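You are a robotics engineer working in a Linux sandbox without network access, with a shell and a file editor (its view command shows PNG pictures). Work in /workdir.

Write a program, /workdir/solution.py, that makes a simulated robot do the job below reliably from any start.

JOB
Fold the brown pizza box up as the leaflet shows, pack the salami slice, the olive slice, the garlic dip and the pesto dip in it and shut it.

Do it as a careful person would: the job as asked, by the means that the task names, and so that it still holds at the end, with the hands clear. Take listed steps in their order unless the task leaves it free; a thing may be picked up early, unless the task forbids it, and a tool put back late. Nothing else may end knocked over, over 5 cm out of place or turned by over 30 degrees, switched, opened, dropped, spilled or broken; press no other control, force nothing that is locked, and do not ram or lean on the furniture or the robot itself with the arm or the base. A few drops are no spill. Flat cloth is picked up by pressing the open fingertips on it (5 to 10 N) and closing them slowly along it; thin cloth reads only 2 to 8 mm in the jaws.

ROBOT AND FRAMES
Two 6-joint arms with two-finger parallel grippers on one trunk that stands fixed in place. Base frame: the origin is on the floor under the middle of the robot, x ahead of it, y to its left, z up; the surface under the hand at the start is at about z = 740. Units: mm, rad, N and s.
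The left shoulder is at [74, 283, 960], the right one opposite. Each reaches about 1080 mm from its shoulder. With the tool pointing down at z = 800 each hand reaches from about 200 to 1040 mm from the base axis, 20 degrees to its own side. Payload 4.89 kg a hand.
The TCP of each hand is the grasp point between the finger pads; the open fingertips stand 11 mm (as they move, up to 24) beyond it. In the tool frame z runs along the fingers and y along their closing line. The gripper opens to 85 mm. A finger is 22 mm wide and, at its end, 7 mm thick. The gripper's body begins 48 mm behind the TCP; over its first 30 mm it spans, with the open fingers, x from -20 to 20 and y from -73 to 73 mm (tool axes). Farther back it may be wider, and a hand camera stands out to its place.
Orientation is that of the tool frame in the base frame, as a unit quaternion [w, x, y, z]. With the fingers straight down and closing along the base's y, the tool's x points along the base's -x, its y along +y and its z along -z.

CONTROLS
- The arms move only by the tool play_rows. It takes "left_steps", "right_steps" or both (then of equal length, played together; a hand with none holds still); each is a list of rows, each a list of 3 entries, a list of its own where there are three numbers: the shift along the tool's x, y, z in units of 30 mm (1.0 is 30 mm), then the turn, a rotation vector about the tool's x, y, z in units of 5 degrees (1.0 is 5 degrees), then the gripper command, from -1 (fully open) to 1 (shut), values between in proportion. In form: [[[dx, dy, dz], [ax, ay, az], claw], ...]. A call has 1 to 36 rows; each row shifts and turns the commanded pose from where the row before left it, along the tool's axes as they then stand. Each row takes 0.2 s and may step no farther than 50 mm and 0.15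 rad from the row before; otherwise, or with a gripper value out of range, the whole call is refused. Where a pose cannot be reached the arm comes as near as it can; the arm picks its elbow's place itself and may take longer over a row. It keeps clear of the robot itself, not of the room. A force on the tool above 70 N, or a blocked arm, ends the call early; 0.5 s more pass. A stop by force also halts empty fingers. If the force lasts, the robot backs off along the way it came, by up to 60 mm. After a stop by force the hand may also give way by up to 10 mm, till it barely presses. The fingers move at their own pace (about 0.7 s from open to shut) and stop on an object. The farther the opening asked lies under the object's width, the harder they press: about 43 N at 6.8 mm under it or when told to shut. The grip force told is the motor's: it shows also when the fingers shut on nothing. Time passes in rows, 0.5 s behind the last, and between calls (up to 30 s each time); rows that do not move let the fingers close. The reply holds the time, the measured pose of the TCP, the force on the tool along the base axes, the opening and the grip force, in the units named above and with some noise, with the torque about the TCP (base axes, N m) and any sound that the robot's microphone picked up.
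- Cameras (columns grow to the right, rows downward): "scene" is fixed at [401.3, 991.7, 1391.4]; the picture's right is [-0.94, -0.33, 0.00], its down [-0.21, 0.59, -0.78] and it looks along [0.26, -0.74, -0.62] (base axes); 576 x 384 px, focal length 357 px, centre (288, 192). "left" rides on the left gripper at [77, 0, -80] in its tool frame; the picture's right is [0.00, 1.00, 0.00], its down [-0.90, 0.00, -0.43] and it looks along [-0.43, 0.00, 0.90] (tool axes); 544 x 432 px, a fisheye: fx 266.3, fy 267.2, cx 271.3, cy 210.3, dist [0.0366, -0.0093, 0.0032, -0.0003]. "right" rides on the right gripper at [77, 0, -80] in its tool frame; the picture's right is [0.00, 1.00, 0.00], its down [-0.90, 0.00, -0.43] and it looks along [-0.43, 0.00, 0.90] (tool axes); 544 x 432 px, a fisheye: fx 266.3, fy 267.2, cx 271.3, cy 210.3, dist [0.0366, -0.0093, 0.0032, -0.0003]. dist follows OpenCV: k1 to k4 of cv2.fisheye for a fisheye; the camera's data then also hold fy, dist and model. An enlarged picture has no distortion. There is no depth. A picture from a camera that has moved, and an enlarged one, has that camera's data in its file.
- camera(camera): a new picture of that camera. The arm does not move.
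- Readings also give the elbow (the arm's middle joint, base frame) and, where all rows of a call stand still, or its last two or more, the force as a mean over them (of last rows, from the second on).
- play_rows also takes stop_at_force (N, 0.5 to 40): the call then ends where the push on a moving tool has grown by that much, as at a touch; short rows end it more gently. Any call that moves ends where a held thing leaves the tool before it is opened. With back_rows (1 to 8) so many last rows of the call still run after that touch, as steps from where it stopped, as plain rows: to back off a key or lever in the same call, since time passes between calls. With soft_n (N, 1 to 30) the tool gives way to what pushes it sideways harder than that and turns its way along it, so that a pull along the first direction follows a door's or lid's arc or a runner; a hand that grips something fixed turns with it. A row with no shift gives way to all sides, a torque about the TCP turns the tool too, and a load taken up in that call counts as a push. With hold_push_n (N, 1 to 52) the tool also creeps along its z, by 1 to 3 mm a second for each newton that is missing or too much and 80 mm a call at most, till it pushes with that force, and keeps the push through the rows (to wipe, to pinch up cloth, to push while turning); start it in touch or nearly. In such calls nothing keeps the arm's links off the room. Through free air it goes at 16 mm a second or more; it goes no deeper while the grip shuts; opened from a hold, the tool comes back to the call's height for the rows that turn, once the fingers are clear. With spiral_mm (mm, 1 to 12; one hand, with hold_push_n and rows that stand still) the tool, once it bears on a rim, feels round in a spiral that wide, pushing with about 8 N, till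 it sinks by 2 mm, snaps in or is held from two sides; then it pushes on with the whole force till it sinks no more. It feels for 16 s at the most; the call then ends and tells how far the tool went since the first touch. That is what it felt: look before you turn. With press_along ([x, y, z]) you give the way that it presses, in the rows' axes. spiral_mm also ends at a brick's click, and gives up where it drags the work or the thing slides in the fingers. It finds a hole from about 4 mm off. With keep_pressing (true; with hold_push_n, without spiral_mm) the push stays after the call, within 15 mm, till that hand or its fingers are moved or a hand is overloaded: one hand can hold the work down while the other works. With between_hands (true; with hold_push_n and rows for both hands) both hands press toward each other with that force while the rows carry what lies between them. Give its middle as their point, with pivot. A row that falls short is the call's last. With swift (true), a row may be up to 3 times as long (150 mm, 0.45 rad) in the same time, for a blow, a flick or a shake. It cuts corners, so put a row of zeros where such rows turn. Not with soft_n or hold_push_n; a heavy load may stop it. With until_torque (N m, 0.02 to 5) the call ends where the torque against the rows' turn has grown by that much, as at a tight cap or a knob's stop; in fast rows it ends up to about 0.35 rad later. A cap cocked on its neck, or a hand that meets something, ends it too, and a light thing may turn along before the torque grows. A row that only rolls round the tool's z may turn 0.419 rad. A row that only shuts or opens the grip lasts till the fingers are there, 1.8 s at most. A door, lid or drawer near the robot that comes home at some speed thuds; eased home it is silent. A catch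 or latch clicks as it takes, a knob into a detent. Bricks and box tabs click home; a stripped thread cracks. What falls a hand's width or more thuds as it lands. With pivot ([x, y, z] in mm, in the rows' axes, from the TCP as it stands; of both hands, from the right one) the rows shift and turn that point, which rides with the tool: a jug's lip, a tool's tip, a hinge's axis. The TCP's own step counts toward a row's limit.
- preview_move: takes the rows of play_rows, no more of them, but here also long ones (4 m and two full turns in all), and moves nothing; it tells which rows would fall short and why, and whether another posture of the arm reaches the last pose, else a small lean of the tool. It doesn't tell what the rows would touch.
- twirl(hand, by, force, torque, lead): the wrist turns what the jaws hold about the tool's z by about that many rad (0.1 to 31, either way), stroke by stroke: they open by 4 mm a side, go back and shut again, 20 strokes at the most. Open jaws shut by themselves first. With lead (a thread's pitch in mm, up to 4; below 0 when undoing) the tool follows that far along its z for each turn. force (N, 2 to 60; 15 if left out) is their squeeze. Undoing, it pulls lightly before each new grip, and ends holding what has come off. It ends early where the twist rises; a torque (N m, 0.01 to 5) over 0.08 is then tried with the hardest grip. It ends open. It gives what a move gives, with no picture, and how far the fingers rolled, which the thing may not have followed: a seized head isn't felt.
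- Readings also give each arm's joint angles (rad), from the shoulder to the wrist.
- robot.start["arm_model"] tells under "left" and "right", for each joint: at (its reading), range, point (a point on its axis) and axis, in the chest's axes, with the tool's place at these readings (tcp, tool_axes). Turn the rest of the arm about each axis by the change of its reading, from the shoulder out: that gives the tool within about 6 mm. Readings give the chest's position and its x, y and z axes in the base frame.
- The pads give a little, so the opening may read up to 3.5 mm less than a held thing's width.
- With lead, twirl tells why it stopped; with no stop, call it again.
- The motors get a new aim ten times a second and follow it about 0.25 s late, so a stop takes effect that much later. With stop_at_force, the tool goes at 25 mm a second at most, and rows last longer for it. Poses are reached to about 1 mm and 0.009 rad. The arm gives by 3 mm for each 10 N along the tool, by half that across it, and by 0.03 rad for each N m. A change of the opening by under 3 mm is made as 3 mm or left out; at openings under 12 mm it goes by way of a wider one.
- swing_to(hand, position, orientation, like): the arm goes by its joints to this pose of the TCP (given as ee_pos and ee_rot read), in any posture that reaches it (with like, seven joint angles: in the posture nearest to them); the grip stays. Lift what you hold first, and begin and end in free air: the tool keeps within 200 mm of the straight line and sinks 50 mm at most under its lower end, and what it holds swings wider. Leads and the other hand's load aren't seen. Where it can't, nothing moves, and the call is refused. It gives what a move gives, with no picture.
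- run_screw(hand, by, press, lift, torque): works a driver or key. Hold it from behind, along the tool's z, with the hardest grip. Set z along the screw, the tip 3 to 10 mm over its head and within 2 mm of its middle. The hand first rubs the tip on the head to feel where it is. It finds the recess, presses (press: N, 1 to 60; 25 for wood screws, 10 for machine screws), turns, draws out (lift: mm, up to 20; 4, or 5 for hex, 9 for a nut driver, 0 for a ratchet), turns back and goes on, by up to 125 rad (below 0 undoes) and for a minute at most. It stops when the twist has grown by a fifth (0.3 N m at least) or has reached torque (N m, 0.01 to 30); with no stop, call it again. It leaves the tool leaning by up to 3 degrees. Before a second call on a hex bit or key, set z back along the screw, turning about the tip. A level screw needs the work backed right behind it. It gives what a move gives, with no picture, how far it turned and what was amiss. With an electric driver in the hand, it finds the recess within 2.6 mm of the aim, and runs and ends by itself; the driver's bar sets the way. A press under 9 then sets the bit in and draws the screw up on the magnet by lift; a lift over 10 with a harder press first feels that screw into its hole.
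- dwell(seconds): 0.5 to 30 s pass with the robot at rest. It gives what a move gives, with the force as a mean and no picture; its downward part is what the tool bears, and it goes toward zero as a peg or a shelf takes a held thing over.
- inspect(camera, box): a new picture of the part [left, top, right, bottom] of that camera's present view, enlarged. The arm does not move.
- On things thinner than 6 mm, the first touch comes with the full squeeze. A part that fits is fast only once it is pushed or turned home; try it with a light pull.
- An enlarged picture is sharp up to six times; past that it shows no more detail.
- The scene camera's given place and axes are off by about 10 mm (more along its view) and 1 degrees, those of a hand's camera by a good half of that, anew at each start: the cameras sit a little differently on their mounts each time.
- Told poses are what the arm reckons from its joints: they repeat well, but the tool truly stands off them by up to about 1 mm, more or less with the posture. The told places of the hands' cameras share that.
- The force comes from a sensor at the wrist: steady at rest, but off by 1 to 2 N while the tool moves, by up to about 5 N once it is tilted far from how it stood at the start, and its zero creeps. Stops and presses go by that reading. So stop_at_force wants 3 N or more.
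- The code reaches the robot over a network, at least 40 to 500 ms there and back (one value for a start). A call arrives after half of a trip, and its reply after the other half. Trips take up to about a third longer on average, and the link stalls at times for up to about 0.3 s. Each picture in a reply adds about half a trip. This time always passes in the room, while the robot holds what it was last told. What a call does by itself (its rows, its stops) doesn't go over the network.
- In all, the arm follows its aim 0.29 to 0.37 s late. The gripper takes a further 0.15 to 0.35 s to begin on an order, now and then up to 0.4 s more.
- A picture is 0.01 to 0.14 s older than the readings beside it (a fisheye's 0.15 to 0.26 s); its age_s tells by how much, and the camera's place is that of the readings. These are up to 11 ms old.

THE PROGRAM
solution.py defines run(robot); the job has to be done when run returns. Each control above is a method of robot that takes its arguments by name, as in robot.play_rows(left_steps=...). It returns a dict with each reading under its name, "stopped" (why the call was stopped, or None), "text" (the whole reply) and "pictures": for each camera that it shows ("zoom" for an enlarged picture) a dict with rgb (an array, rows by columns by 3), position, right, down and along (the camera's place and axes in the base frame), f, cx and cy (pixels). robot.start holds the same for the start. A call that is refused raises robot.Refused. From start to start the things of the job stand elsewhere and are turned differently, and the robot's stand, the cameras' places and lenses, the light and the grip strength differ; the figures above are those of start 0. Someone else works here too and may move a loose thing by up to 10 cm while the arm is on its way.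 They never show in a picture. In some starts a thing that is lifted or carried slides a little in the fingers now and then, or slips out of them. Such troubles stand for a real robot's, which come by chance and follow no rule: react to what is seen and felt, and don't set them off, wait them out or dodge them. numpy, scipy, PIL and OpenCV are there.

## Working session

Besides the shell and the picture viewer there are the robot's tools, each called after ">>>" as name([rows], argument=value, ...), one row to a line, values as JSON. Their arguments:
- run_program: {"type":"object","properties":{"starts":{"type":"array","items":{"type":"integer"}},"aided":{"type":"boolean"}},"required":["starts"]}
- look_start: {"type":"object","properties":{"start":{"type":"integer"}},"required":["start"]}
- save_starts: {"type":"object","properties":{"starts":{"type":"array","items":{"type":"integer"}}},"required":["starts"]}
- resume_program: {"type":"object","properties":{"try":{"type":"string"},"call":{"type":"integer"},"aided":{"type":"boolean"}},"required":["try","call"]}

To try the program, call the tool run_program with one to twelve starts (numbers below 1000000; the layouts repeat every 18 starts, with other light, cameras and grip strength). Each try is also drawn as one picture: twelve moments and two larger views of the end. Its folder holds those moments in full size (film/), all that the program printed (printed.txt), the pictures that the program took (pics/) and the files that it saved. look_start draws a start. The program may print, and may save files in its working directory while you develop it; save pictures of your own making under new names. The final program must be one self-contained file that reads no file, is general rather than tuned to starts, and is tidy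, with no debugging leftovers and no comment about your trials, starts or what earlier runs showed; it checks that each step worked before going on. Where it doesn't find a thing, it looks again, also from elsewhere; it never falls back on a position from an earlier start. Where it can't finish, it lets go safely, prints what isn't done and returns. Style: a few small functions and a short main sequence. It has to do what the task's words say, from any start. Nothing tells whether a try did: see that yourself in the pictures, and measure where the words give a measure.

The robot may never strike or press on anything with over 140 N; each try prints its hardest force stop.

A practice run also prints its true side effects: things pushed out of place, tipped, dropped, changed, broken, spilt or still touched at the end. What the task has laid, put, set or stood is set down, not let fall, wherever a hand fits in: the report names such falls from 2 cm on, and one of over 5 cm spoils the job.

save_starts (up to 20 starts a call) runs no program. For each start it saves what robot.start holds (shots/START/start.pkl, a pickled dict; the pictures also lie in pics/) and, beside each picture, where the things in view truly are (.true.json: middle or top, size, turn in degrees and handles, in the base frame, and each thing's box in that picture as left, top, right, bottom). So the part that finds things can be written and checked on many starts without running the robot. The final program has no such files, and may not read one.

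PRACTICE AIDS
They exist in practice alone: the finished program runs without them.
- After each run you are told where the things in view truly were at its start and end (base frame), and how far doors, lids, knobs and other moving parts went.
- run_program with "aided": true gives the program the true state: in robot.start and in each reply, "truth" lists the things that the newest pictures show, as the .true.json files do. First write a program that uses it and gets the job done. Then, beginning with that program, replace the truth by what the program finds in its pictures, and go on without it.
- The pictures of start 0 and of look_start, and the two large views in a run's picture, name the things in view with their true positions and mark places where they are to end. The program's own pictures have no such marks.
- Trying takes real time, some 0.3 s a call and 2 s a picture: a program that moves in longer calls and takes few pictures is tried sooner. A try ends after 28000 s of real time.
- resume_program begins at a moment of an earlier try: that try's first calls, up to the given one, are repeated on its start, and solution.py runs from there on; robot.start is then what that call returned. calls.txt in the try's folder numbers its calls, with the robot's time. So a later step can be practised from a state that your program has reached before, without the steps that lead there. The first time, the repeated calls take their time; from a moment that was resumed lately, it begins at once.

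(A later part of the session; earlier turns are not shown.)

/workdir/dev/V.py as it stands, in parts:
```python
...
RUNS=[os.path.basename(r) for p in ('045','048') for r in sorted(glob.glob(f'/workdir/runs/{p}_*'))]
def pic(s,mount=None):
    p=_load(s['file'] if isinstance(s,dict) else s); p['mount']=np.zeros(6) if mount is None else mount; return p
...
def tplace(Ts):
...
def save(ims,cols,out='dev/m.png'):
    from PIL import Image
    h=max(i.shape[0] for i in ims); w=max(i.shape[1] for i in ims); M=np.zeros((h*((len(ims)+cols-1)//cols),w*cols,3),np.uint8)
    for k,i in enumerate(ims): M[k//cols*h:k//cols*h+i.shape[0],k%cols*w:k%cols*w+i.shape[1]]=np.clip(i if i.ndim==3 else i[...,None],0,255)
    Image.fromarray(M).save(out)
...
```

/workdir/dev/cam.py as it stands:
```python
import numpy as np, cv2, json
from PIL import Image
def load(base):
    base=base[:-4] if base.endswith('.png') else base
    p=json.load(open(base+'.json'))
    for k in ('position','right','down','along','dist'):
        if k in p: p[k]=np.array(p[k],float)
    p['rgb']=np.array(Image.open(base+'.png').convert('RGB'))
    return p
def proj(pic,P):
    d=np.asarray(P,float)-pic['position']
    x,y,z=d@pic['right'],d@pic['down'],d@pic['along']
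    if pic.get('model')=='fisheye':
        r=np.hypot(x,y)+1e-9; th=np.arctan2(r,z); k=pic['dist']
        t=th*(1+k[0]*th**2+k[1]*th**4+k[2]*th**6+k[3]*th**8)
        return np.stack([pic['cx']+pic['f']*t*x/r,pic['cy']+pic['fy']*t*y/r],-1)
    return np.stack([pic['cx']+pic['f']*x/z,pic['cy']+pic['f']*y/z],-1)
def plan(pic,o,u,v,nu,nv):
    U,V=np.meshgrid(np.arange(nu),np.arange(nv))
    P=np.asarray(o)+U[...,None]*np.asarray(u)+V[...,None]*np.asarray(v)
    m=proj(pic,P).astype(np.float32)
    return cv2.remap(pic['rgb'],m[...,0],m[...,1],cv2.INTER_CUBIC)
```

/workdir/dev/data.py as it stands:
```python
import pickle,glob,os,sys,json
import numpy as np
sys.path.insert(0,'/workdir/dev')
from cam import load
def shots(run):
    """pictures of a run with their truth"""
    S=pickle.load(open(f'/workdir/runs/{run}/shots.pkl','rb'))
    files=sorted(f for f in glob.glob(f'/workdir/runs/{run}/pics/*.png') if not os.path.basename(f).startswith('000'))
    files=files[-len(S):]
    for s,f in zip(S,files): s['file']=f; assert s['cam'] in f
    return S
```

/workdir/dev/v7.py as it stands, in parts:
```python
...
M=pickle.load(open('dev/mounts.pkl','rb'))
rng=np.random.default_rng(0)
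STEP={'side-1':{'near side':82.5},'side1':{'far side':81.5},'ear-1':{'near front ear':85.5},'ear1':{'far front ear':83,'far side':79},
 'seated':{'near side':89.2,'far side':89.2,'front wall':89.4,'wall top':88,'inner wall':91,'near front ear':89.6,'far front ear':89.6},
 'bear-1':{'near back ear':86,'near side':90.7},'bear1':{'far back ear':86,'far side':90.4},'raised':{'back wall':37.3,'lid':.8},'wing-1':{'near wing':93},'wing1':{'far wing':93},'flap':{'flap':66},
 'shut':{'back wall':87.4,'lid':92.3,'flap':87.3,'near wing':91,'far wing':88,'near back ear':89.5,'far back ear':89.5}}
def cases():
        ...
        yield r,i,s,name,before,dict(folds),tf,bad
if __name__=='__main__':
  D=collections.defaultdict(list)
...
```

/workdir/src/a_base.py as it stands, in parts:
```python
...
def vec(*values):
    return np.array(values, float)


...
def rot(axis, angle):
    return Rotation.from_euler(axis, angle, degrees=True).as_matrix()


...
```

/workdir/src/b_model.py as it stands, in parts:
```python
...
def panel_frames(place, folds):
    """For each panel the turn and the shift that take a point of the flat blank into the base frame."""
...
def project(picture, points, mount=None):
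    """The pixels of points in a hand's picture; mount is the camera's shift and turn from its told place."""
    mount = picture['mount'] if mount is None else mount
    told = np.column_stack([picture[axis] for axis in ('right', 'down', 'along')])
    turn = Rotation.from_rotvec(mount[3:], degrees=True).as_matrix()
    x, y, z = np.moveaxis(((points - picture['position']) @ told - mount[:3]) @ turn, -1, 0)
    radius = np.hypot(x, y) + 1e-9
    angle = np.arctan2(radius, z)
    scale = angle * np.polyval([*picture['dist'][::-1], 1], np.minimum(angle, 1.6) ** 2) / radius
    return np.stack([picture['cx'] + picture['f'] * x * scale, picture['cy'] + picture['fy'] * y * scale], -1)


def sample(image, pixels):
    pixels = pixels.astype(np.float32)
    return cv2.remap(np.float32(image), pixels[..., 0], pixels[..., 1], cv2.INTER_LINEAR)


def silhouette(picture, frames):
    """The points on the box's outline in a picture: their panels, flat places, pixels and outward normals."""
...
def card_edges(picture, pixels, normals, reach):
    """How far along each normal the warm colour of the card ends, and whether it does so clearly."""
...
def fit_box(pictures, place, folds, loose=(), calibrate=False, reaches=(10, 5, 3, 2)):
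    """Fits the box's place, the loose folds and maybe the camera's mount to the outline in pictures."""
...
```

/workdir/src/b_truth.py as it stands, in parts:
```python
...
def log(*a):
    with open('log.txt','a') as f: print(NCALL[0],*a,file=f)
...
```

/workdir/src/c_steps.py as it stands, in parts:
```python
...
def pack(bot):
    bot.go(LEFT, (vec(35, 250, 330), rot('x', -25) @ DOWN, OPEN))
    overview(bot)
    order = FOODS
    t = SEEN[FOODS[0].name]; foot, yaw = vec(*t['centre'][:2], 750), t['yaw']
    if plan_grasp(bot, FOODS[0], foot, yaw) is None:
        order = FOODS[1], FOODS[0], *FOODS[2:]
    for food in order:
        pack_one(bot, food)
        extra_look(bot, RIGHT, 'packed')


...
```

```bash
cd /workdir; cat > dev/v8.py <<'E'
src=open('dev/v7.py').read(); exec(src[:src.index("if __name__")])
def match(picture,place,folds):
    names,points,pixels,normals=silhouette(picture,panel_frames(place,folds))
    off,clear=card_edges(picture,pixels,normals,3)
    return 2*(clear&(abs(off)<2)).sum()-len(off)
WHAT={'side-1':'near side','side1':'far side','ear-1':'near front ear','ear1':'far front ear','bear-1':'near back ear','bear1':'far back ear','wing-1':'near wing','wing1':'far wing','flap':'flap','raised':'back wall'}
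D=collections.defaultdict(list); prev=None
for r,i,s,name,before,folds,tf,bad in cases():
    tp=tplace(s['truth'])
    if tp is None or bad: prev=None; continue
    loose=[k for k in folds if k in('back wall','lid','near wing','far wing') or 'side' in k and 'front wall' not in folds]
    p=pic(s,M[r,s['cam']][1])
    pl,f,*_=fit_box([p],tp,folds,loose,reaches=(5,2))
    if name in WHAT:
        k=WHAT[name]
        D[name,'after'].append(match(p,pl,f)-match(p,pl,{**f,k:0}))
        if prev and prev[0]==r and prev[1]==s['cam']:
            D[name,'before'].append(match(prev[2],prev[3],{**prev[4],k:f[k]})-match(*prev[2:]))
    prev=r,s['cam'],p,pl,f
for k,v in D.items(): print(k,np.array(v))
E
python dev/v8.py
```

```text
('side-1', 'after') [226 192 188 201 229 212 209 206 206 201 232 194 215 183 198 204 215 208 203]
('side-1', 'before') [-241 -199 -196 -214 -234 -219 -213 -236 -202 -198 -194 -178 -229  -57 -192 -219 -203 -197 -199]
('side1', 'after') [143 160 174 131 162 161 170 151 171 155 154 153 135 157 159 166 143 142 149]
('side1', 'before') [-163 -145 -151 -162 -162 -159 -158 -160 -139 -166 -163 -154 -155 -163 -164 -154 -162 -163 -156]
('ear-1', 'after') [73 82 89 69 64 85 73 79 85 75 85 85 80 66 77 86 73 80 85]
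('ear-1', 'before') [-70 -73 -80 -70 -70 -76 -72 -76 -75 -71 -75 -74 -81 -75 -74 -74 -75 -74 -73]
('ear1', 'after') [63 65 63 64 65 64 66 65 65 63 62 64 65 65 66 65 63 65 64]
('ear1', 'before') [-62 -59 -48 -49 -54 -59 -51 -57 -59 -47 -56 -55 -58 -55 -48 -58 -49 -58 -52]
('bear-1', 'after') [49 63 50 56 40 45 50 35 48 55 34 46 34 61 42 58 57]
('bear-1', 'before') [-49 -52 -54 -45 -51 -47 -46 -51 -48 -44 -43 -23 -49 -48 -51 -46 -43]
('bear1', 'after') [63 61 60 60 60 62 61 63 61 62 64 60 59 63 60 63 60]
('bear1', 'before') [-44 -43 -43 -42 -44 -32 -44 -39 -41 -45 -45 -42 -44 -44 -44 -37 -38]
('raised', 'after') [537 525 546 548 546 566 526 555 521 535 548 512 526 546 518 537 553 559 539]
('raised', 'before') [-426 -384 -432 -439 -416 -435 -450 -451 -432 -435 -430 -174    2 -407  -16 -450 -448 -440 -437]
('wing-1', 'after') [ 113 -112  114  128  174   96  118  100  116  126  108  119  120  116  111  120  110]
('wing-1', 'before') [-107 -111 -111 -111 -114 -113 -111 -104 -109 -111 -111 -109  -95 -110 -114 -109 -114]
('wing1', 'after') [114 113 103 109 101 108 113 114 111 114 110 111 103 112 117 113 110]
('wing1', 'before') [ -95  -95 -102  -88  -97  -96  -96  -94  -96  -96  -97  -94  -96  -89  -94  -93  -93]
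('flap', 'after') [ 96 124 120 142 129 132 134 136 127 142 113 136 104 134 124 134 110]
('flap', 'before') [-130 -107 -133 -134 -137 -136 -110 -131  -99 -120 -136  -47 -138 -100 -136 -136 -132]
```

```bash
cd /workdir
cat > dev/f0.py <<'E'
exec(open('dev/V.py').read())
import pickle
M=pickle.load(open('dev/mounts.pkl','rb'))
NAMES=['salami slice','olive slice','garlic dip','pesto dip']
def food_cases(tags):
    for r in RUNS:
        if (r,'right') not in M: continue
        for i,s in enumerate(shots(r)):
            if s['tag'] in tags:
                T={n:s['truth'][n] for n in NAMES if n in s['truth']}
                tcp=s['tcp']['right'][0]
                near=min(T,key=lambda n:np.linalg.norm(np.cross(vec(*T[n]['centre'])-tcp,s['tcp']['right'][1][:,2]))) if T else None
                yield r,i,s,T,near
if __name__=='__main__':
    ims={n:[] for n in NAMES}
    for r,i,s,T,n in food_cases(['low']):
        t=T[n]; p=pic(s,M[r,'right'][1]); z=t['foot_top_z'][0]+(16 if 'slice' in n else 27)
        V,U=np.mgrid[-40:40:.7,-65:65:.7]
        P=np.stack([U,V,0*U],-1)@rot('z',t['yaw']).T+vec(*t['centre'][:2],z)
        ims[n].append(sample(p['rgb'],project(p,P)))
    print({n:len(v) for n,v in ims.items()})
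    save(sum([(v+v)[:18] for v in ims.values()],[]),9)
    save([cv2.resize(np.mean(v,0),None,fx=4,fy=4,interpolation=cv2.INTER_CUBIC) for v in ims.values()],2,'dev/m2.png')
E
python dev/f0.py
```

```text
{'salami slice': 18, 'olive slice': 19, 'garlic dip': 19, 'pesto dip': 18}
```

View /workdir/dev/m.png

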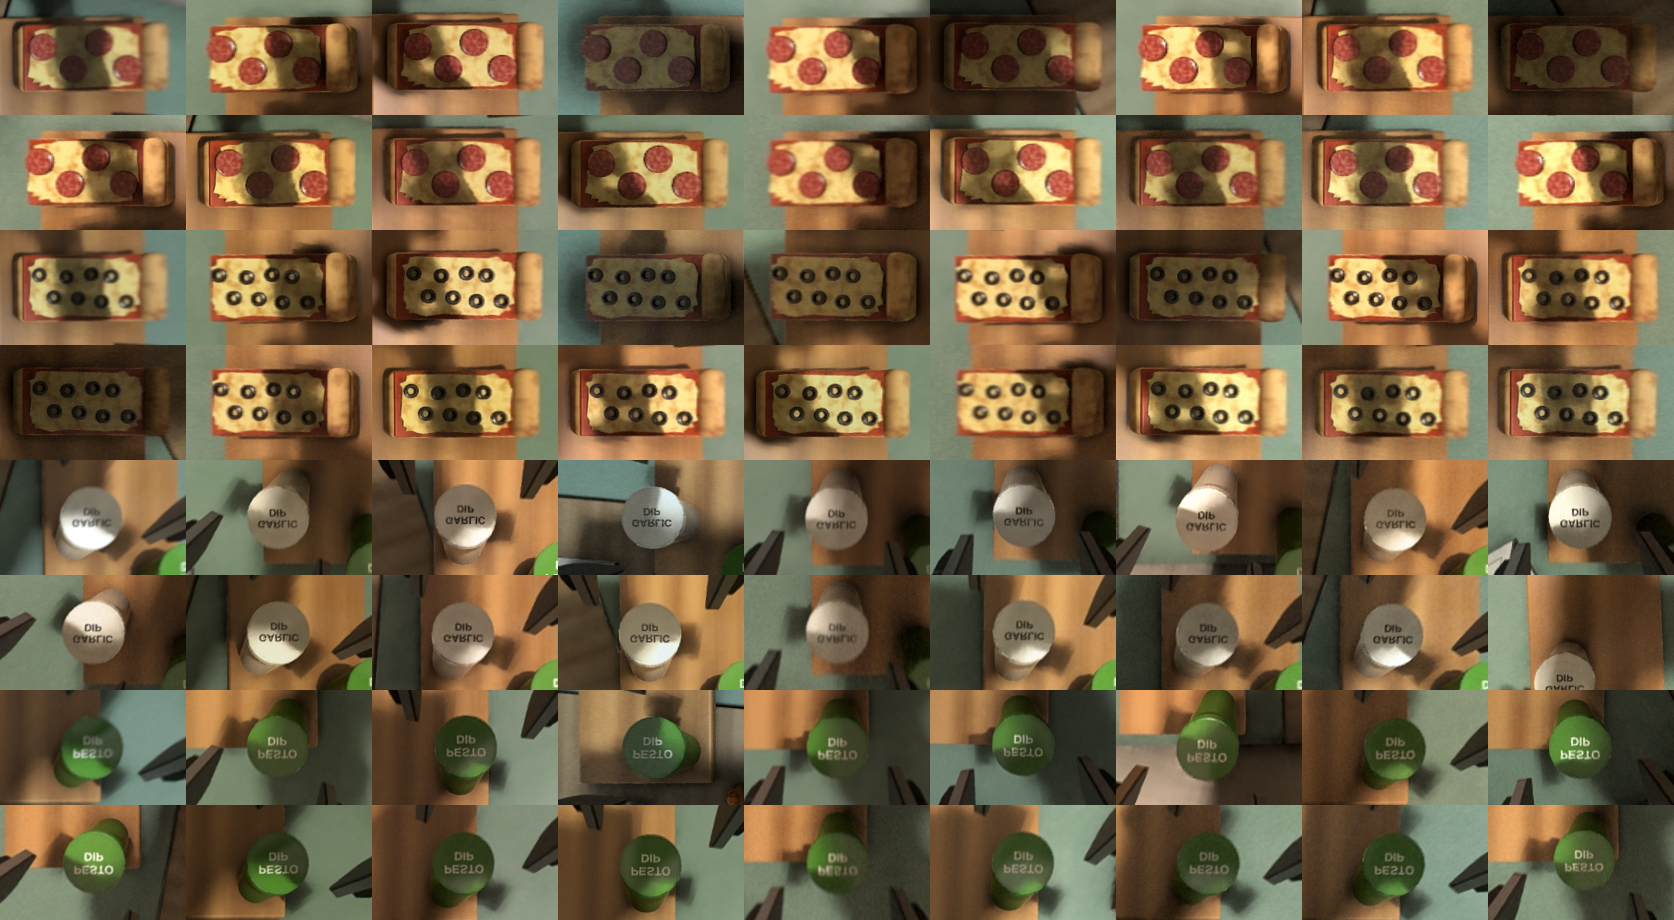

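View /workdir/dev/m2.png

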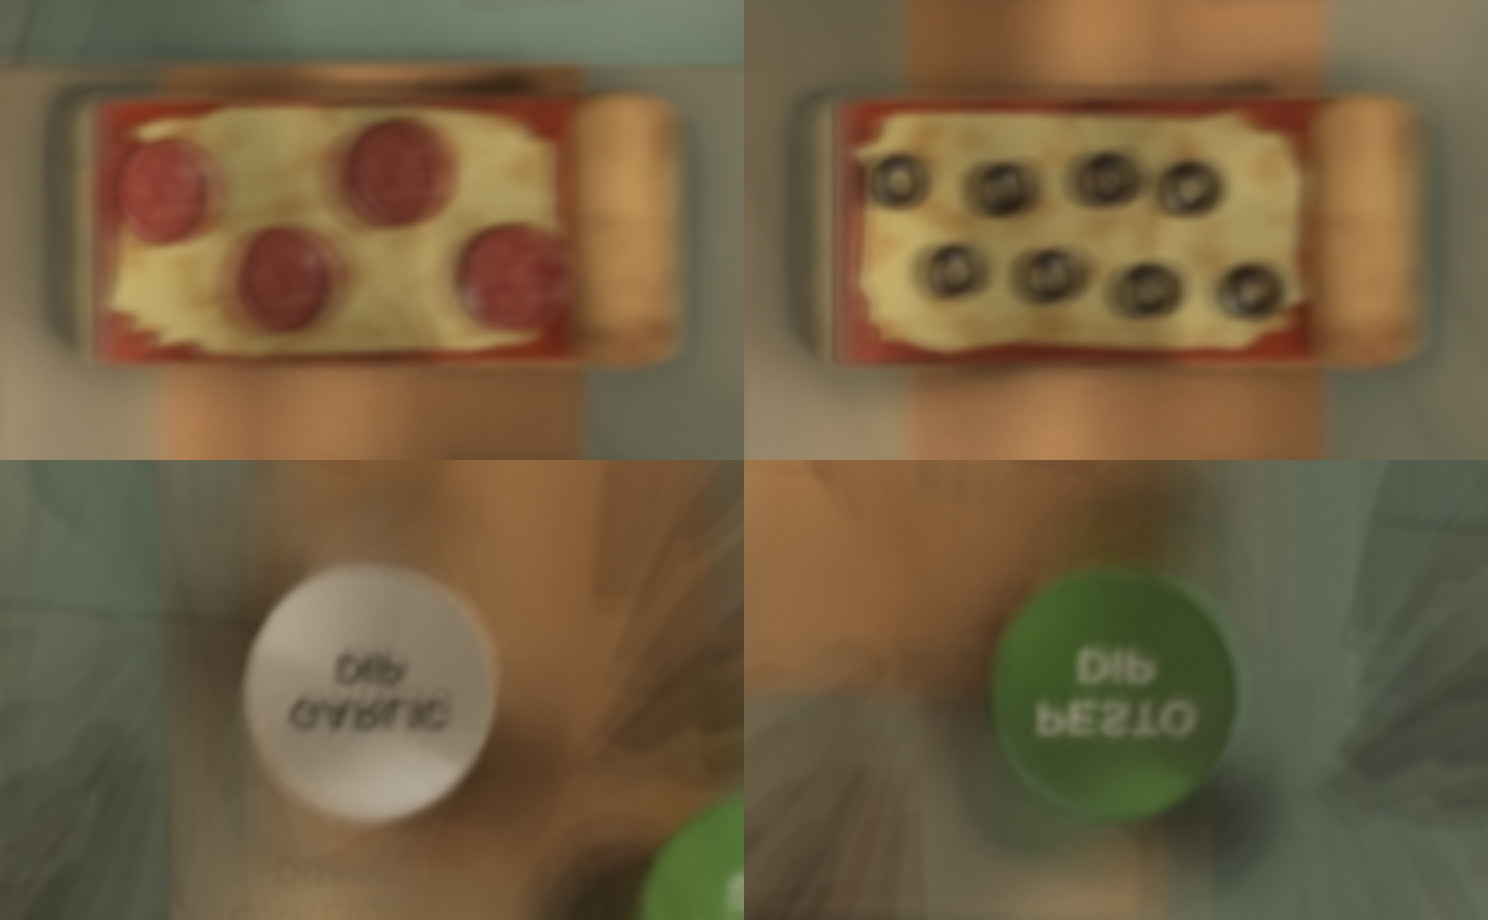

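```bash
cd /workdir; cat > src/b_see.py <<'E'

# ---------------------------------------------------------------- seeing the food

Food = namedtuple('Food', 'name kind colour spots spot_radius place')
Kind = namedtuple('Kind', 'width top squeeze grip_z tip_z')
SLICE, DIP = Kind(50, 14, 45.5, 9, 4.5), Kind(44, 27, 39, 24, 12)
FOODS = (
    Food('salami slice', SLICE, (.08, .55), ((-36, -6.7), (-15, 8.7), (5, -9.7), (25, 8.1)), 9.5, (-27, -32)),
    Food('olive slice', SLICE, (.08, .55), ((-37.5, -8.5), (-19.5, -7.3), (-.5, -8.8), (13.7, -7.3),
                                            (-27.5, 7.3), (-11, 8), (6, 10.8), (24, 11)), 4.8, (-27, 40)),
    Food('garlic dip', DIP, (.08, .12), (), 0, (53, -32)),
    Food('pesto dip', DIP, (-.4, .7), (), 0, (53, 40)))
Sight = namedtuple('Sight', 'score foot yaw')


def plan_view(picture, middle, half, step):
    """A picture drawn onto the level square around a point, rows along x; also each pixel's place."""
    ticks = np.arange(-half, half + .01, step)
    points = middle + np.stack(np.meshgrid(ticks, ticks, [0], indexing='ij'), -1)[:, :, 0]
    return sample(picture['rgb'], project(picture, points)), points


def edge_field(image, faint):
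    """The direction of edges, whichever side is brighter, as two layers that fade where edges are faint."""
    slopes = cv2.Sobel(image, -1, 1, 0) + 1j * cv2.Sobel(image, -1, 0, 1)
    field = (np.atleast_3d(slopes) ** 2).sum(-1)
    field /= np.abs(field) + faint ** 2
    return np.dstack([field.real, field.imag])


def food_template(food, yaw, step):
    """The edges and the area of the main colour on top of a thing that is turned by yaw."""
    ticks = np.arange(-1, 1.001, 1 / round(food.kind.width * (1.2 if food.spots else .65) / step))
    ticks *= len(ticks) // 2 * step
    x, y = np.moveaxis(np.stack(np.meshgrid(ticks, ticks, indexing='ij'), -1) @ rot('z', yaw)[:2, :2], -1, 0)
    outside = np.maximum(np.abs(x + 7.5) - 38, np.abs(y) - 20.5) if food.spots else np.hypot(x, y) - 22
    for spot in food.spots:
        outside = np.maximum(outside, food.spot_radius - np.hypot(x - spot[0], y - spot[1]))
    inside, rim = outside < 0, (outside > 0) & (outside < 4)
    edges = edge_field(outside, 1) * np.exp(-(outside / step) ** 2)[..., None]
    return np.float32(np.dstack([edges / np.linalg.norm(edges, axis=-1).sum(), inside / inside.sum() - rim / rim.sum()]))


def match_food(picture, food, foot, radius, yaws, step):
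    """The best match for a thing that stands within radius of the point foot and at its level."""
    templates = [food_template(food, yaw, step) for yaw in (yaws if food.spots else [0])]
    margin = len(templates[0]) // 2
    rgb, points = plan_view(picture, foot + vec(0, 0, food.kind.top), (margin + radius // step) * step, step)
    logs = np.log(cv2.GaussianBlur(rgb, (0, 0), .8) + 8)
    off_colour = np.linalg.norm(-np.diff(logs) - food.colour, axis=-1)
    layers = np.float32(np.dstack([edge_field(logs, .35), np.exp(-(off_colour / .28) ** 2)]))
    scores = np.array([cv2.matchTemplate(layers, template, cv2.TM_CCORR) for template in templates])
    k, i, j = np.unravel_index(scores.argmax(), scores.shape)
    return Sight(scores[k, i, j], vec(*points[i + margin, j + margin, :2], foot[2]), yaws[k])
E
cat > dev/f1.py <<'E'
src=open('dev/f0.py').read(); exec(src[:src.index("if __name__")])
import collections
F={f.name:f for f in FOODS}
D=collections.defaultdict(list)
for r,i,s,T,n in food_cases(['low','food']):
    t=T[n]; p=pic(s,M[r,'right'][1]); foot=vec(*t['centre'][:2],t['foot_top_z'][0])
    g=match_food(p,F[n],foot+[3.3,-2.6,0],14,t['yaw']+np.arange(-6,7,1.5),1)
    hd=s['tcp']['right'][1][:,0]; flip=np.sign(-hd[:2]@rot('z',t['yaw'])[:2,0])
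    e=rot('z',-t['yaw'])@(g.foot-foot)
    zs=[match_food(p,F[n],foot+[0,0,dz],20,[t['yaw']],1).score for dz in (-10,-5,0,5,10)]
    D[n,s['tag'],flip if 'slice' in n else 0].append([g.score,*e[:2],g.yaw-t['yaw'],*zs])
for k in sorted(D): v=np.array(D[k]); print(k,len(v),'min %.2f'%v[:,0].min(),'mean',v.mean(0),'sd',v[:,1:4].std(0),'max',np.abs(v[:,1:4]).max(0))
E
python dev/f1.py
```

```text
('garlic dip', 'food', 0) 19 min 0.98 mean [ 1.37 -0.02 -0.15 -6.    1.14  1.28  1.37  1.4   1.36] sd [1.59 1.11 0.  ] max [3.61 2.67 6.  ]
('garlic dip', 'low', 0) 19 min 0.17 mean [ 1.26 -0.89  0.98 -6.    0.72  1.08  1.27  1.14  0.9 ] sd [2.43 3.82 0.  ] max [10.02 16.24  6.  ]
('olive slice', 'food', np.float64(-1.0)) 14 min 0.91 mean [ 1.04 -0.99 -0.33  0.21  0.97  1.02  1.04  1.03  0.98] sd [1.16 2.62 0.52] max [2.72 4.2  1.5 ]
('olive slice', 'food', np.float64(1.0)) 20 min 0.96 mean [ 1.08  0.09 -0.48  0.38  0.98  1.04  1.07  1.05  0.99] sd [1.04 2.35 0.8 ] max [2.59 3.92 1.5 ]
('olive slice', 'low', np.float64(-1.0)) 8 min 1.04 mean [ 1.08 -4.29 -0.2   0.38  0.62  0.91  1.07  1.01  0.79] sd [1.36 0.46 0.65] max [6.4  0.64 1.5 ]
('olive slice', 'low', np.float64(1.0)) 11 min 1.07 mean [ 1.14  2.6  -0.1   0.41  0.62  0.93  1.13  1.04  0.79] sd [0.92 0.79 0.67] max [4.32 1.39 1.5 ]
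('pesto dip', 'food', 0) 18 min 0.86 mean [ 1.15  0.11 -0.18 -6.    1.1   1.16  1.15  1.09  0.96] sd [1.4 1.1 0. ] max [2.56 2.67 6.  ]
('pesto dip', 'low', 0) 18 min 0.92 mean [ 1.11 -0.18  0.18 -6.    0.79  1.06  1.11  0.84  0.66] sd [1.26 1.11 0.  ] max [2.72 3.07 6.  ]
('salami slice', 'food', np.float64(-1.0)) 8 min 0.92 mean [ 1.01 -1.12 -1.61  0.38  0.93  0.98  1.01  1.01  0.97] sd [0.87 2.56 0.65] max [2.76 4.07 1.5 ]
('salami slice', 'food', np.float64(1.0)) 8 min 1.09 mean [ 1.12 -0.36 -2.22  0.    1.    1.07  1.12  1.12  1.08] sd [0.66 1.73 0.  ] max [1.64 4.45 0.  ]
('salami slice', 'low', np.float64(-1.0)) 7 min 0.96 mean [ 1.08 -5.01  0.24  0.43  0.74  0.94  1.07  1.06  0.88] sd [1.33 0.41 0.68] max [6.5  0.72 1.5 ]
('salami slice', 'low', np.float64(1.0)) 11 min 1.01 mean [ 1.09  2.72 -0.24  0.14  0.72  0.9   1.08  1.08  0.9 ] sd [0.99 0.53 0.43] max [4.39 0.91 1.5 ]
```

```bash
cd /workdir; sed -i 's/Kind(50, 14, 45.5/Kind(50, 17.5, 45.5/; s/((-36, -6.7), (-15, 8.7), (5, -9.7), (25, 8.1))/((-37, -6.7), (-16, 8.7), (4, -9.7), (24, 8.1))/; s/((-37.5, -8.5), (-19.5, -7.3), (-.5, -8.8), (13.7, -7.3),/((-38.3, -8.5), (-20.3, -7.3), (-1.3, -8.8), (13, -7.3),/; s/(-27.5, 7.3), (-11, 8), (6, 10.8), (24, 11))/(-28.3, 7.3), (-11.8, 8), (5.2, 10.8), (23.2, 11))/; s/np.abs(x + 7.5) - 38/np.abs(x + 8.5) - 38/' src/b_see.py
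cat > dev/f1.py <<'E'
src=open('dev/f0.py').read(); exec(src[:src.index("if __name__")])
import collections
F={f.name:f for f in FOODS}
D=collections.defaultdict(list)
for r,i,s,T,n in food_cases(['low','food']):
    t=T[n]; p=pic(s,M[r,'right'][1]); foot=vec(*t['centre'][:2],t['foot_top_z'][0])
    g=match_food(p,F[n],foot+[3.3,-2.6,0],14,t['yaw']+np.arange(-6,7,1.5),1)
    d=foot+[0,0,F[n].kind.top]-p['position']; u=d[:2]/np.linalg.norm(d[:2]); e=(g.foot-foot)[:2]
    el=rot('z',-t['yaw'])@(g.foot-foot)
    if g.score<.7: print(r,i,n,g.score,t); continue
    zs=[match_food(p,F[n],foot+[0,0,dz],20,[t['yaw']],1).score for dz in (-10,-5,0,5,10)]
    D[n,s['tag']].append([g.score,e@u,np.cross([*u,0],[*e,0])[2],*el[:2],np.linalg.norm(d[:2])/-d[2],*zs])
for k in sorted(D): v=np.array(D[k]); print(k,len(v),'min %.2f'%v[:,0].min(),'mean',v.mean(0),'sd',v[:,1:3].std(0),'max',np.abs(v[:,1:3]).max(0))
E
python dev/f1.py
```

```text
048_start9 42 garlic dip 0.1655882 {'name': 'garlic dip', 'centre': [827.0, -172.0, 763.0], 'size': [44.0, 44.0, 27.0], 'yaw': -85.0, 'tilt': 0, 'foot_top_z': [750.0, 777.0]}
('garlic dip', 'food') 19 min 0.98 mean [ 1.37 -0.57 -0.72 -0.02 -0.15  0.69  1.14  1.28  1.37  1.4   1.36] sd [1.18 1.24] max [2.73 3.5 ]
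('garlic dip', 'low') 18 min 0.93 mean [ 1.32 -1.2  -0.11 -0.39  0.14  1.04  0.75  1.13  1.32  1.18  0.91] sd [1.17 0.7 ] max [3.07 1.22]
('olive slice', 'food') 34 min 0.92 mean [ 1.05  0.42 -0.34  0.76 -0.33  0.53  1.01  1.05  1.05  1.    0.91] sd [1.09 1.26] max [2.22 3.22]
('olive slice', 'low') 19 min 1.03 mean [ 1.07 -0.12  0.04  0.39 -0.1   1.03  0.84  1.07  1.07  0.85  0.63] sd [1.2  0.67] max [3.56 1.68]
('pesto dip', 'food') 18 min 0.86 mean [ 1.15 -0.79 -1.    0.11 -0.18  0.71  1.1   1.16  1.15  1.09  0.96] sd [0.71 1.04] max [2.07 2.56]
('pesto dip', 'low') 18 min 0.92 mean [ 1.11 -1.04 -0.07 -0.18  0.18  1.05  0.79  1.06  1.11  0.84  0.66] sd [1.06 0.83] max [3.13 2.13]
('salami slice', 'food') 16 min 0.92 mean [ 1.07  0.17 -0.09  0.16 -0.59  0.75  1.01  1.05  1.07  1.04  0.98] sd [1.17 0.68] max [3.08 1.36]
('salami slice', 'low') 18 min 0.96 mean [ 1.1   0.18 -0.33  0.6  -0.07  1.03  0.86  1.04  1.1   0.95  0.77] sd [1.25 0.58] max [2.61 1.36]
```

```bash
cd /workdir; sed -i 's/Kind(44, 27, 39/Kind(44, 26, 39/' src/b_see.py
cat > dev/f2.py <<'E'
src=open('dev/f0.py').read(); exec(src[:src.index("if __name__")])
exec(open('src/b_see.py').read().replace("    return Sight(","    global LAST; LAST=scores.max(0),points[margin:-margin,margin:-margin]\n    return Sight("))
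import collections
F={f.name:f for f in FOODS}
D=collections.defaultdict(list); k=0
for r,i,s,T,n in food_cases(['overview']):
    p=pic(s,M[r,'right'][1]); k+=1
    tcp=s['tcp']['right'][0]; t0=time.time()
    ALL={}
    for q in shots(r)[:i+2]: ALL.update(q['truth'])
    for n in NAMES:
        g=match_food(p,F[n],vec(tcp[0]+(70 if k%2 else 0),tcp[1]+30,750),280,np.arange(0,360,8),2)
        sc,pts=LAST; d=np.linalg.norm(pts[...,:2]-ALL[n]['centre'][:2],axis=-1)
        j=np.unravel_index((sc*(d>25)).argmax(),sc.shape)
        D[n,k%2].append([sc[d<8].max() if (d<8).any() else 0,sc[j]])
        if sc[j]>.62: print(r,i,n,D[n,k%2][-1],pts[j],{m:ALL[m]['centre'][:2] for m in NAMES if np.linalg.norm(pts[j][:2]-ALL[m]['centre'][:2])<45})
print(time.time()-t0)
for k in sorted(D): v=np.array(D[k]); print(k,'true',np.sort(v[:,0]),'false max %.2f'%v[:,1].max())
E
python dev/f2.py | cut -c1-190
```

```text
048_start11 27 salami slice [np.float32(1.0319853), np.float32(0.6320912)] [ 853.5 -193.2  767.5] {'olive slice': [854.0, -195.0]}
048_start11 27 garlic dip [np.float32(1.4167471), np.float32(0.6996886)] [ 741.5 -135.2  776. ] {'pesto dip': [741.0, -135.0]}
048_start11 27 pesto dip [np.float32(1.17637), np.float32(0.9805486)] [ 767.5 -213.2  776. ] {'garlic dip': [766.0, -212.0]}
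048_start11 28 salami slice [np.float32(0.9361497), np.float32(0.67298067)] [ 851.9 -207.5  767.5] {'olive slice': [854.0, -195.0]}
048_start11 28 pesto dip [np.float32(0.93702936), np.float32(0.9437834)] [ 765.9 -211.5  776. ] {'garlic dip': [766.0, -212.0]}
048_start13 27 salami slice [np.float32(0.928295), np.float32(0.6679803)] [ 804.4 -143.   767.5] {'olive slice': [812.0, -153.0]}
048_start13 27 garlic dip [np.float32(1.3183814), np.float32(0.62973034)] [ 576.4 -369.   776. ] {}
048_start13 27 pesto dip [np.float32(1.1871217), np.float32(0.9627449)] [866.4 -83.  776. ] {'garlic dip': [868.0, -83.0]}
048_start13 28 salami slice [np.float32(1.0008309), np.float32(0.6848029)] [ 806.4 -142.7  767.5] {'olive slice': [812.0, -153.0]}
048_start13 28 olive slice [np.float32(0.9260216), np.float32(0.66698873)] [ 796.4 -126.7  767.5] {'olive slice': [812.0, -153.0]}
048_start13 28 pesto dip [np.float32(1.1310822), np.float32(0.96949345)] [868.4 -82.7 776. ] {'garlic dip': [868.0, -83.0]}
048_start16 26 salami slice [np.float32(1.0710742), np.float32(0.6667488)] [782.  -45.3 767.5] {'olive slice': [781.0, -56.0]}
048_start16 26 pesto dip [np.float32(1.1846766), np.float32(0.9604024)] [868.  -37.3 776. ] {'garlic dip': [869.0, -36.0]}
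048_start16 27 salami slice [np.float32(1.0109472), np.float32(0.6924319)] [783.8 -42.8 767.5] {'olive slice': [781.0, -56.0]}
048_start16 27 garlic dip [np.float32(1.1949846), np.float32(0.6644242)] [ 979.8 -240.8  776. ] {}
048_start16 27 pesto dip [np.float32(1.178364), np.float32(0.9631635)] [869.8 -36.8 776. ] {'garlic dip': [869.0, -36.0]}
048_start18 27 salami slice [np.float32(1.0501422), np.float32(0.76379925)] [842.3 -82.8 767.5] {'olive slice': [843.0, -83.0]}
048_start18 27 olive slice [np.float32(1.038562), np.float32(0.6371748)] [ 834.3 -112.8  767.5] {'olive slice': [843.0, -83.0]}
048_start18 27 garlic dip [np.float32(1.4927874), np.float32(0.77655244)] [736.3 -14.8 776. ] {'pesto dip': [736.0, -13.0]}
048_start18 27 pesto dip [np.float32(1.2567809), np.float32(0.94500905)] [754.3 -92.8 776. ] {'garlic dip': [753.0, -92.0]}
048_start18 28 salami slice [np.float32(1.0509), np.float32(0.76756597)] [843.8 -81.2 767.5] {'olive slice': [843.0, -83.0]}
048_start18 28 garlic dip [np.float32(1.4963665), np.float32(0.756093)] [735.8 -15.2 776. ] {'pesto dip': [736.0, -13.0]}
048_start18 28 pesto dip [np.float32(1.3912482), np.float32(0.9710644)] [753.8 -93.2 776. ] {'garlic dip': [753.0, -92.0]}
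048_start2 26 salami slice [np.float32(1.0577245), np.float32(0.6312825)] [ 823.8 -217.3  767.5] {'olive slice': [826.0, -219.0]}
048_start2 26 garlic dip [np.float32(1.3092283), np.float32(0.6274375)] [ 815.8 -245.3  776. ] {'olive slice': [826.0, -219.0]}
048_start2 26 pesto dip [np.float32(1.1647496), np.float32(0.9317247)] [ 741.8 -249.3  776. ] {'garlic dip': [740.0, -247.0]}
048_start2 27 salami slice [np.float32(1.0228503), np.float32(0.69584936)] [ 825.7 -216.2  767.5] {'olive slice': [826.0, -219.0]}
048_start2 27 garlic dip [np.float32(0.9773662), np.float32(0.63212836)] [ 823.7 -210.2  776. ] {'olive slice': [826.0, -219.0]}
048_start2 27 pesto dip [np.float32(0.23372667), np.float32(0.9364762)] [ 741.7 -248.2  776. ] {'garlic dip': [740.0, -247.0]}
048_start28 27 salami slice [np.float32(1.0371497), np.float32(0.70304024)] [ 718.3 -137.7  767.5] {'olive slice': [719.0, -137.0]}
048_start28 27 garlic dip [np.float32(1.3780615), np.float32(0.81009233)] [ 592.3 -145.7  776. ] {'pesto dip': [592.0, -144.0]}
048_start28 27 pesto dip [np.float32(1.411952), np.float32(0.96755266)] [ 652.3 -199.7  776. ] {'garlic dip': [652.0, -197.0]}
048_start28 28 salami slice [np.float32(1.1144668), np.float32(0.62446463)] [ 726.1 -151.6  767.5] {'olive slice': [719.0, -137.0]}
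048_start28 28 garlic dip [np.float32(0.9149096), np.float32(0.7040148)] [ 716.1 -129.6  776. ] {'olive slice': [719.0, -137.0]}
048_start28 28 pesto dip [np.float32(0.15203038), np.float32(0.9368147)] [ 654.1 -197.6  776. ] {'garlic dip': [652.0, -197.0]}
048_start35 28 pesto dip [np.float32(1.074705), np.float32(0.9434422)] [ 767.4 -150.3  776. ] {'garlic dip': [767.0, -150.0]}
048_start35 29 salami slice [np.float32(0.75670874), np.float32(0.6935928)] [ 698.8 -207.5  767.5] {'olive slice': [696.0, -205.0]}
048_start35 29 olive slice [np.float32(0.9665724), np.float32(0.6485842)] [ 688.8 -175.5  767.5] {'olive slice': [696.0, -205.0]}
048_start35 29 garlic dip [np.float32(1.4669986), np.float32(0.7648869)] [ 822.8 -207.5  776. ] {'pesto dip': [823.0, -207.0]}
048_start35 29 pesto dip [np.float32(0.93049365), np.float32(0.95732325)] [ 766.8 -149.5  776. ] {'garlic dip': [767.0, -150.0]}
048_start4 26 garlic dip [np.float32(1.2331598), np.float32(0.78349817)] [744.8 -73.  776. ] {'olive slice': [753.0, -81.0]}
048_start4 26 pesto dip [np.float32(1.3867478), np.float32(0.9512415)] [ 676.8 -127.   776. ] {'garlic dip': [676.0, -128.0]}
048_start4 27 salami slice [np.float32(1.0879833), np.float32(0.6563095)] [754.7 -78.7 767.5] {'olive slice': [753.0, -81.0]}
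048_start4 27 garlic dip [np.float32(0.91793483), np.float32(0.710243)] [750.7 -74.7 776. ] {'olive slice': [753.0, -81.0]}
048_start4 27 pesto dip [np.float32(0.20429346), np.float32(0.9290894)] [ 676.7 -126.7  776. ] {'garlic dip': [676.0, -128.0]}
048_start5 26 garlic dip [np.float32(1.3961964), np.float32(0.72331136)] [ 760.1 -141.8  776. ] {'pesto dip': [760.0, -138.0]}
048_start5 26 pesto dip [np.float32(1.3558114), np.float32(0.9709296)] [ 782.1 -215.8  776. ] {'garlic dip': [784.0, -215.0]}
048_start5 27 salami slice [np.float32(1.0297378), np.float32(0.6779572)] [ 873.6 -197.5  767.5] {'olive slice': [873.0, -199.0]}
048_start5 27 olive slice [np.float32(0.9190447), np.float32(0.6407066)] [ 867.6 -229.5  767.5] {'olive slice': [873.0, -199.0]}
048_start5 27 garlic dip [np.float32(0.8308884), np.float32(0.6420287)] [ 873.6 -189.5  776. ] {'olive slice': [873.0, -199.0]}
048_start5 27 pesto dip [np.float32(0.41096964), np.float32(0.93856865)] [ 785.6 -215.5  776. ] {'garlic dip': [784.0, -215.0]}
048_start7 26 salami slice [np.float32(0.9965597), np.float32(0.6232694)] [ 828.8 -196.1  767.5] {'olive slice': [829.0, -197.0]}
048_start7 26 garlic dip [np.float32(1.310861), np.float32(0.6251842)] [ 724.8 -124.1  776. ] {'pesto dip': [725.0, -123.0]}
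048_start7 26 pesto dip [np.float32(1.301302), np.float32(0.96392155)] [ 738.8 -204.1  776. ] {'garlic dip': [739.0, -202.0]}
048_start7 27 salami slice [np.float32(1.0829024), np.float32(0.6319291)] [ 829.7 -195.   767.5] {'olive slice': [829.0, -197.0]}
048_start7 27 garlic dip [np.float32(0.7492286), np.float32(0.677608)] [ 829.7 -189.   776. ] {'olive slice': [829.0, -197.0]}
048_start7 27 pesto dip [np.float32(1.0297884), np.float32(0.93696266)] [ 739.7 -203.   776. ] {'garlic dip': [739.0, -202.0]}
048_start9 27 garlic dip [np.float32(1.2249514), np.float32(0.66077995)] [ 799.4 -200.5  776. ] {'olive slice': [805.0, -184.0]}
048_start9 27 pesto dip [np.float32(1.2106042), np.float32(0.95732486)] [ 885.4 -148.5  776. ] {'garlic dip': [886.0, -145.0]}
048_start9 28 garlic dip [np.float32(1.1466279), np.float32(0.8282803)] [ 805.9 -196.7  776. ] {'olive slice': [805.0, -184.0]}
048_start9 28 pesto dip [np.float32(0.92187774), np.float32(0.9565953)] [ 885.9 -146.7  776. ] {'garlic dip': [886.0, -145.0]}
2.8620076179504395
('garlic dip', 0) true [0.75 0.83 0.91 0.92 0.98 1.06 1.15 1.19 1.31 1.47 1.5 ] false max 0.83
('garlic dip', 1) true [1.15 1.22 1.23 1.31 1.31 1.32 1.38 1.4  1.42 1.42 1.49] false max 0.81
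('olive slice', 0) true [0.76 0.89 0.9  0.92 0.92 0.93 0.94 0.94 0.95 0.97 0.98] false max 0.67
('olive slice', 1) true [0.8  0.8  0.81 0.82 0.82 0.84 0.85 0.85 0.87 0.91 1.04] false max 0.64
('pesto dip', 0) true [0.15 0.2  0.23 0.41 0.92 0.93 0.94 1.03 1.13 1.18 1.39] false max 0.97
('pesto dip', 1) true [1.07 1.16 1.18 1.18 1.19 1.21 1.26 1.3  1.36 1.39 1.41] false max 0.98
('salami slice', 0) true [0.15 0.76 0.94 1.   1.01 1.02 1.03 1.05 1.08 1.09 1.11] false max 0.77
('salami slice', 1) true [0.93 0.93 0.98 1.   1.03 1.04 1.05 1.06 1.06 1.07 1.1 ] false max 0.76
```

```bash
cd /workdir; cat > dev/f3.py <<'E'
src=open('dev/f0.py').read(); exec(src[:src.index("if __name__")])
import collections
F={f.name:f for f in FOODS}
pts=collections.defaultdict(list)
for r,i,s,T,n in food_cases(['overview','food','low','packed']):
    p=pic(s,M[r,'right'][1])
    for n,t in T.items():
        f=F[n]; c=vec(*t['centre'][:2],t['foot_top_z'][0]+f.kind.top)
        loc={'salami slice':[(0,8),(-18,-9),(20,-9)],'olive slice':[(-20,0),(0,1),(12,2)]}.get(n,[(0,15),(0,-15),(12,10),(-12,10)])
        px=project(p,np.array([c+rot('z',t['yaw'])@vec(*l,0) for l in loc]))
        if (px<20).any() or px[:,0].max()>520 or px[:,1].max()>260: continue
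        l=np.log(sample(cv2.GaussianBlur(p['rgb'],(0,0),1),px[None])[0]+8); pts[n].append(np.median(-np.diff(l),0))
    if s['tag']=='overview':
        l=np.log(cv2.GaussianBlur(np.float32(p['rgb']),(0,0),2)[::20,::20].reshape(-1,3)+8); pts['bg']+=list(-np.diff(l))
im=np.full((700,900,3),255,np.uint8)
for k,c in (('bg',(170,170,170)),('salami slice',(255,0,0)),('olive slice',(200,160,0)),('garlic dip',(0,0,255)),('pesto dip',(0,160,0))):
    for a,b in pts[k]: cv2.circle(im,(int(500+a*450),int(560-b*450)),1 if k=='bg' else 3,c,-1)
    if k!='bg': print(k,np.percentile(pts[k],[1,10,50,90,99],axis=0).T)
for v in np.arange(-1,1.3,.2):
    cv2.putText(im,'%.1f'%v,(int(490+v*450),690),0,.4,(0,0,0)); cv2.putText(im,'%.1f'%v,(0,int(564-v*450)),0,.4,(0,0,0))
save([im],1)
E
python dev/f3.py
```

```text
salami slice [[0.01 0.07 0.18 0.24 0.27]
 [0.31 0.39 0.48 0.54 0.56]]
olive slice [[0.02 0.06 0.14 0.22 0.25]
 [0.34 0.37 0.45 0.54 0.56]]
garlic dip [[-0.04 -0.    0.08  0.14  0.17]
 [-0.01  0.    0.16  0.22  0.26]]
pesto dip [[-0.45 -0.43 -0.23 -0.09 -0.05]
 [ 0.33  0.46  0.66  0.92  1.  ]]
```

View /workdir/dev/m.png

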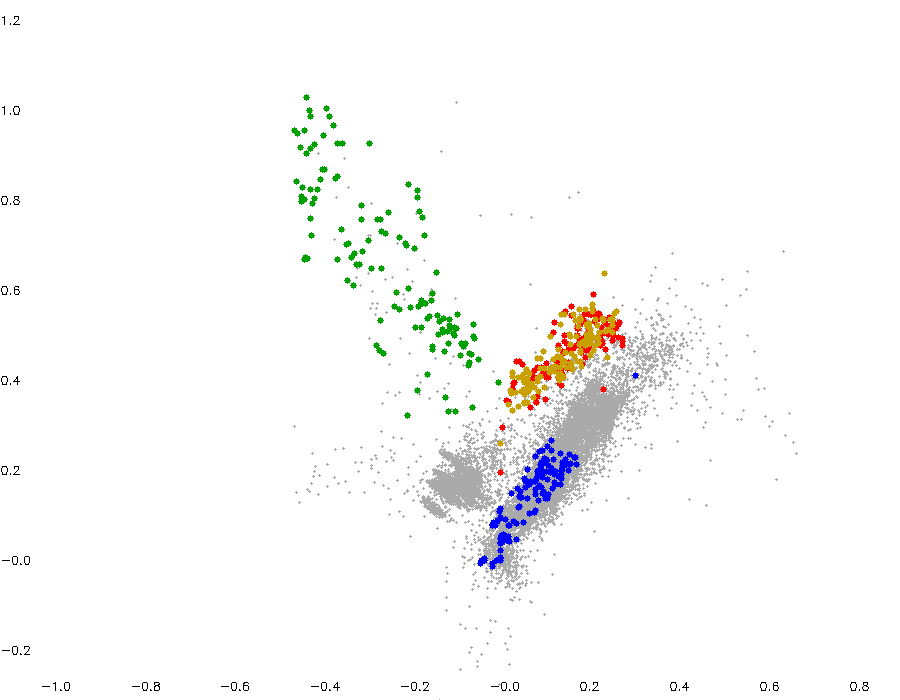

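```bash
cd /workdir; python - <<'E'
s=open('src/b_see.py').read()
a=s.index("Food = "); b=s.index("Sight = ")
s=s[:a]+'''Kind = namedtuple('Kind', 'width top squeeze grip_z tip_z')
Food = namedtuple('Food', 'name kind colour spots spot_radius place')
SLICE, DIP = Kind(50, 17.5, 45.5, 9, 4.5), Kind(44, 26, 39, 24, 12)
CHEESE, WHITE, GREEN = ((.32, .6), (.17, .45)), ((.06, .15), (.17, .3)), ((1, .4), (.65, .4))
SALAMI = (-37, -6.7), (-16, 8.7), (4, -9.7), (24, 8.1)
OLIVES = (-38.3, -8.5), (-28.3, 7.3), (-20.3, -7.3), (-11.8, 8), (-1.3, -8.8), (5.2, 10.8), (13, -7.3), (23.2, 11)
FOODS = (Food('salami slice', SLICE, CHEESE, SALAMI, 9.5, (-27, -32)),
         Food('olive slice', SLICE, CHEESE, OLIVES, 4.8, (-27, 40)),
         Food('garlic dip', DIP, WHITE, (), 0, (53, -32)),
         Food('pesto dip', DIP, GREEN, (), 0, (53, 40)))
'''+s[b:]
s=s.replace('''    return np.float32(np.dstack([edges / np.linalg.norm(edges, axis=-1).sum(), inside / inside.sum() - rim / rim.sum()]))''','''    return np.float32(edges / np.linalg.norm(edges, axis=-1).sum()), np.float32(inside / inside.sum() - rim / rim.sum())''')
s=s.replace("margin = len(templates[0]) // 2","margin = len(templates[0][0]) // 2")
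a=s.index("    off_colour"); b=s.index("    k, i, j")
s=s[:a]+'''    off_colour = (logs @ [[-1, 1], [2, 0], [-1, -1]] - food.colour[0]) / food.colour[1]
    layers = np.float32(edge_field(logs, .35)), np.float32(np.exp(-(off_colour ** 2).sum(-1)))
    edges, colour = (np.array([cv2.matchTemplate(layers[k], template[k], cv2.TM_CCORR) for template in templates])
                     for k in (0, 1))
    scores = edges * np.sqrt(np.clip(colour / .3, 0, 1))
'''+s[b:]
open('src/b_see.py','w').write(s)
E
cat > dev/f2.py <<'E'
src=open('dev/f0.py').read(); exec(src[:src.index("if __name__")])
exec(open('src/b_see.py').read().replace("    return Sight(","    global LAST; LAST=scores.max(0),points[margin:-margin,margin:-margin]\n    return Sight("))
import collections
F={f.name:f for f in FOODS}
D=collections.defaultdict(list); last=None; STEP=float(sys.argv[1])
for r,i,s,T,n in food_cases(['overview']):
    p=pic(s,M[r,'right'][1]); k=r!=last; last=r
    tcp=s['tcp']['right'][0]; t0=time.time()
    ALL={}
    for q in shots(r)[:i+2]: ALL.update(q['truth'])
    for n in NAMES:
        g=match_food(p,F[n],vec(tcp[0]+(70 if k else 0),tcp[1]+30,750),280,np.arange(0,360,8),STEP)
        sc,pts=LAST; d=np.linalg.norm(pts[...,:2]-ALL[n]['centre'][:2],axis=-1)
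        j=np.unravel_index((sc*(d>40)).argmax(),sc.shape)
        D[n,k].append([sc[d<8].max() if (d<8).any() else 0,sc[j]])
print(time.time()-t0)
for k in sorted(D): v=np.array(D[k]); print(k,'true',np.sort(v[:,0]),'false',np.sort(v[:,1])[-4:])
E
python dev/f2.py 2; python dev/f2.py 1.5
```

```text
1.6027138233184814
('garlic dip', False) true [0.38 0.46 0.69 0.69 0.77 0.94 0.96 0.96 0.96 0.97 0.97] false [0.38 0.4  0.42 0.45]
('garlic dip', True) true [0.93 0.94 0.94 0.95 0.96 0.96 0.96 0.96 0.97 0.97 0.98] false [0.33 0.36 0.37 0.37]
('olive slice', False) true [0.61 0.62 0.63 0.63 0.64 0.65 0.66 0.66 0.67 0.68 0.68] false [0.33 0.33 0.33 0.35]
('olive slice', True) true [0.56 0.56 0.57 0.57 0.58 0.59 0.6  0.63 0.63 0.63 0.7 ] false [0.27 0.29 0.31 0.34]
('pesto dip', False) true [0.   0.04 0.05 0.26 0.7  0.72 0.73 0.73 0.77 0.78 0.85] false [0.35 0.36 0.39 0.39]
('pesto dip', True) true [0.72 0.74 0.74 0.75 0.77 0.8  0.81 0.81 0.83 0.84 0.9 ] false [0.34 0.37 0.4  0.46]
('salami slice', False) true [0.   0.5  0.63 0.65 0.65 0.65 0.68 0.68 0.69 0.7  0.72] false [0.44 0.44 0.44 0.46]
('salami slice', True) true [0.54 0.6  0.62 0.62 0.64 0.64 0.64 0.64 0.65 0.65 0.66] false [0.41 0.43 0.44 0.45]
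3.6440582275390625
('garlic dip', False) true [0.38 0.53 0.8  0.85 0.87 0.95 0.96 0.96 0.97 0.97 0.97] false [0.35 0.36 0.38 0.4 ]
('garlic dip', True) true [0.93 0.94 0.95 0.96 0.96 0.96 0.96 0.96 0.96 0.97 0.98] false [0.34 0.35 0.36 0.36]
('olive slice', False) true [0.63 0.66 0.67 0.67 0.67 0.68 0.69 0.69 0.69 0.7  0.71] false [0.34 0.34 0.35 0.37]
('olive slice', True) true [0.57 0.58 0.59 0.59 0.62 0.62 0.63 0.63 0.63 0.63 0.7 ] false [0.28 0.3  0.32 0.36]
('pesto dip', False) true [0.   0.06 0.08 0.28 0.74 0.74 0.76 0.77 0.78 0.83 0.86] false [0.34 0.35 0.35 0.38]
('pesto dip', True) true [0.71 0.73 0.77 0.77 0.77 0.83 0.84 0.84 0.84 0.85 0.89] false [0.35 0.39 0.4  0.45]
('salami slice', False) true [0.   0.52 0.63 0.64 0.65 0.66 0.66 0.67 0.67 0.68 0.72] false [0.45 0.45 0.46 0.46]
('salami slice', True) true [0.54 0.59 0.6  0.61 0.61 0.61 0.63 0.64 0.65 0.65 0.68] false [0.42 0.45 0.45 0.47]
```

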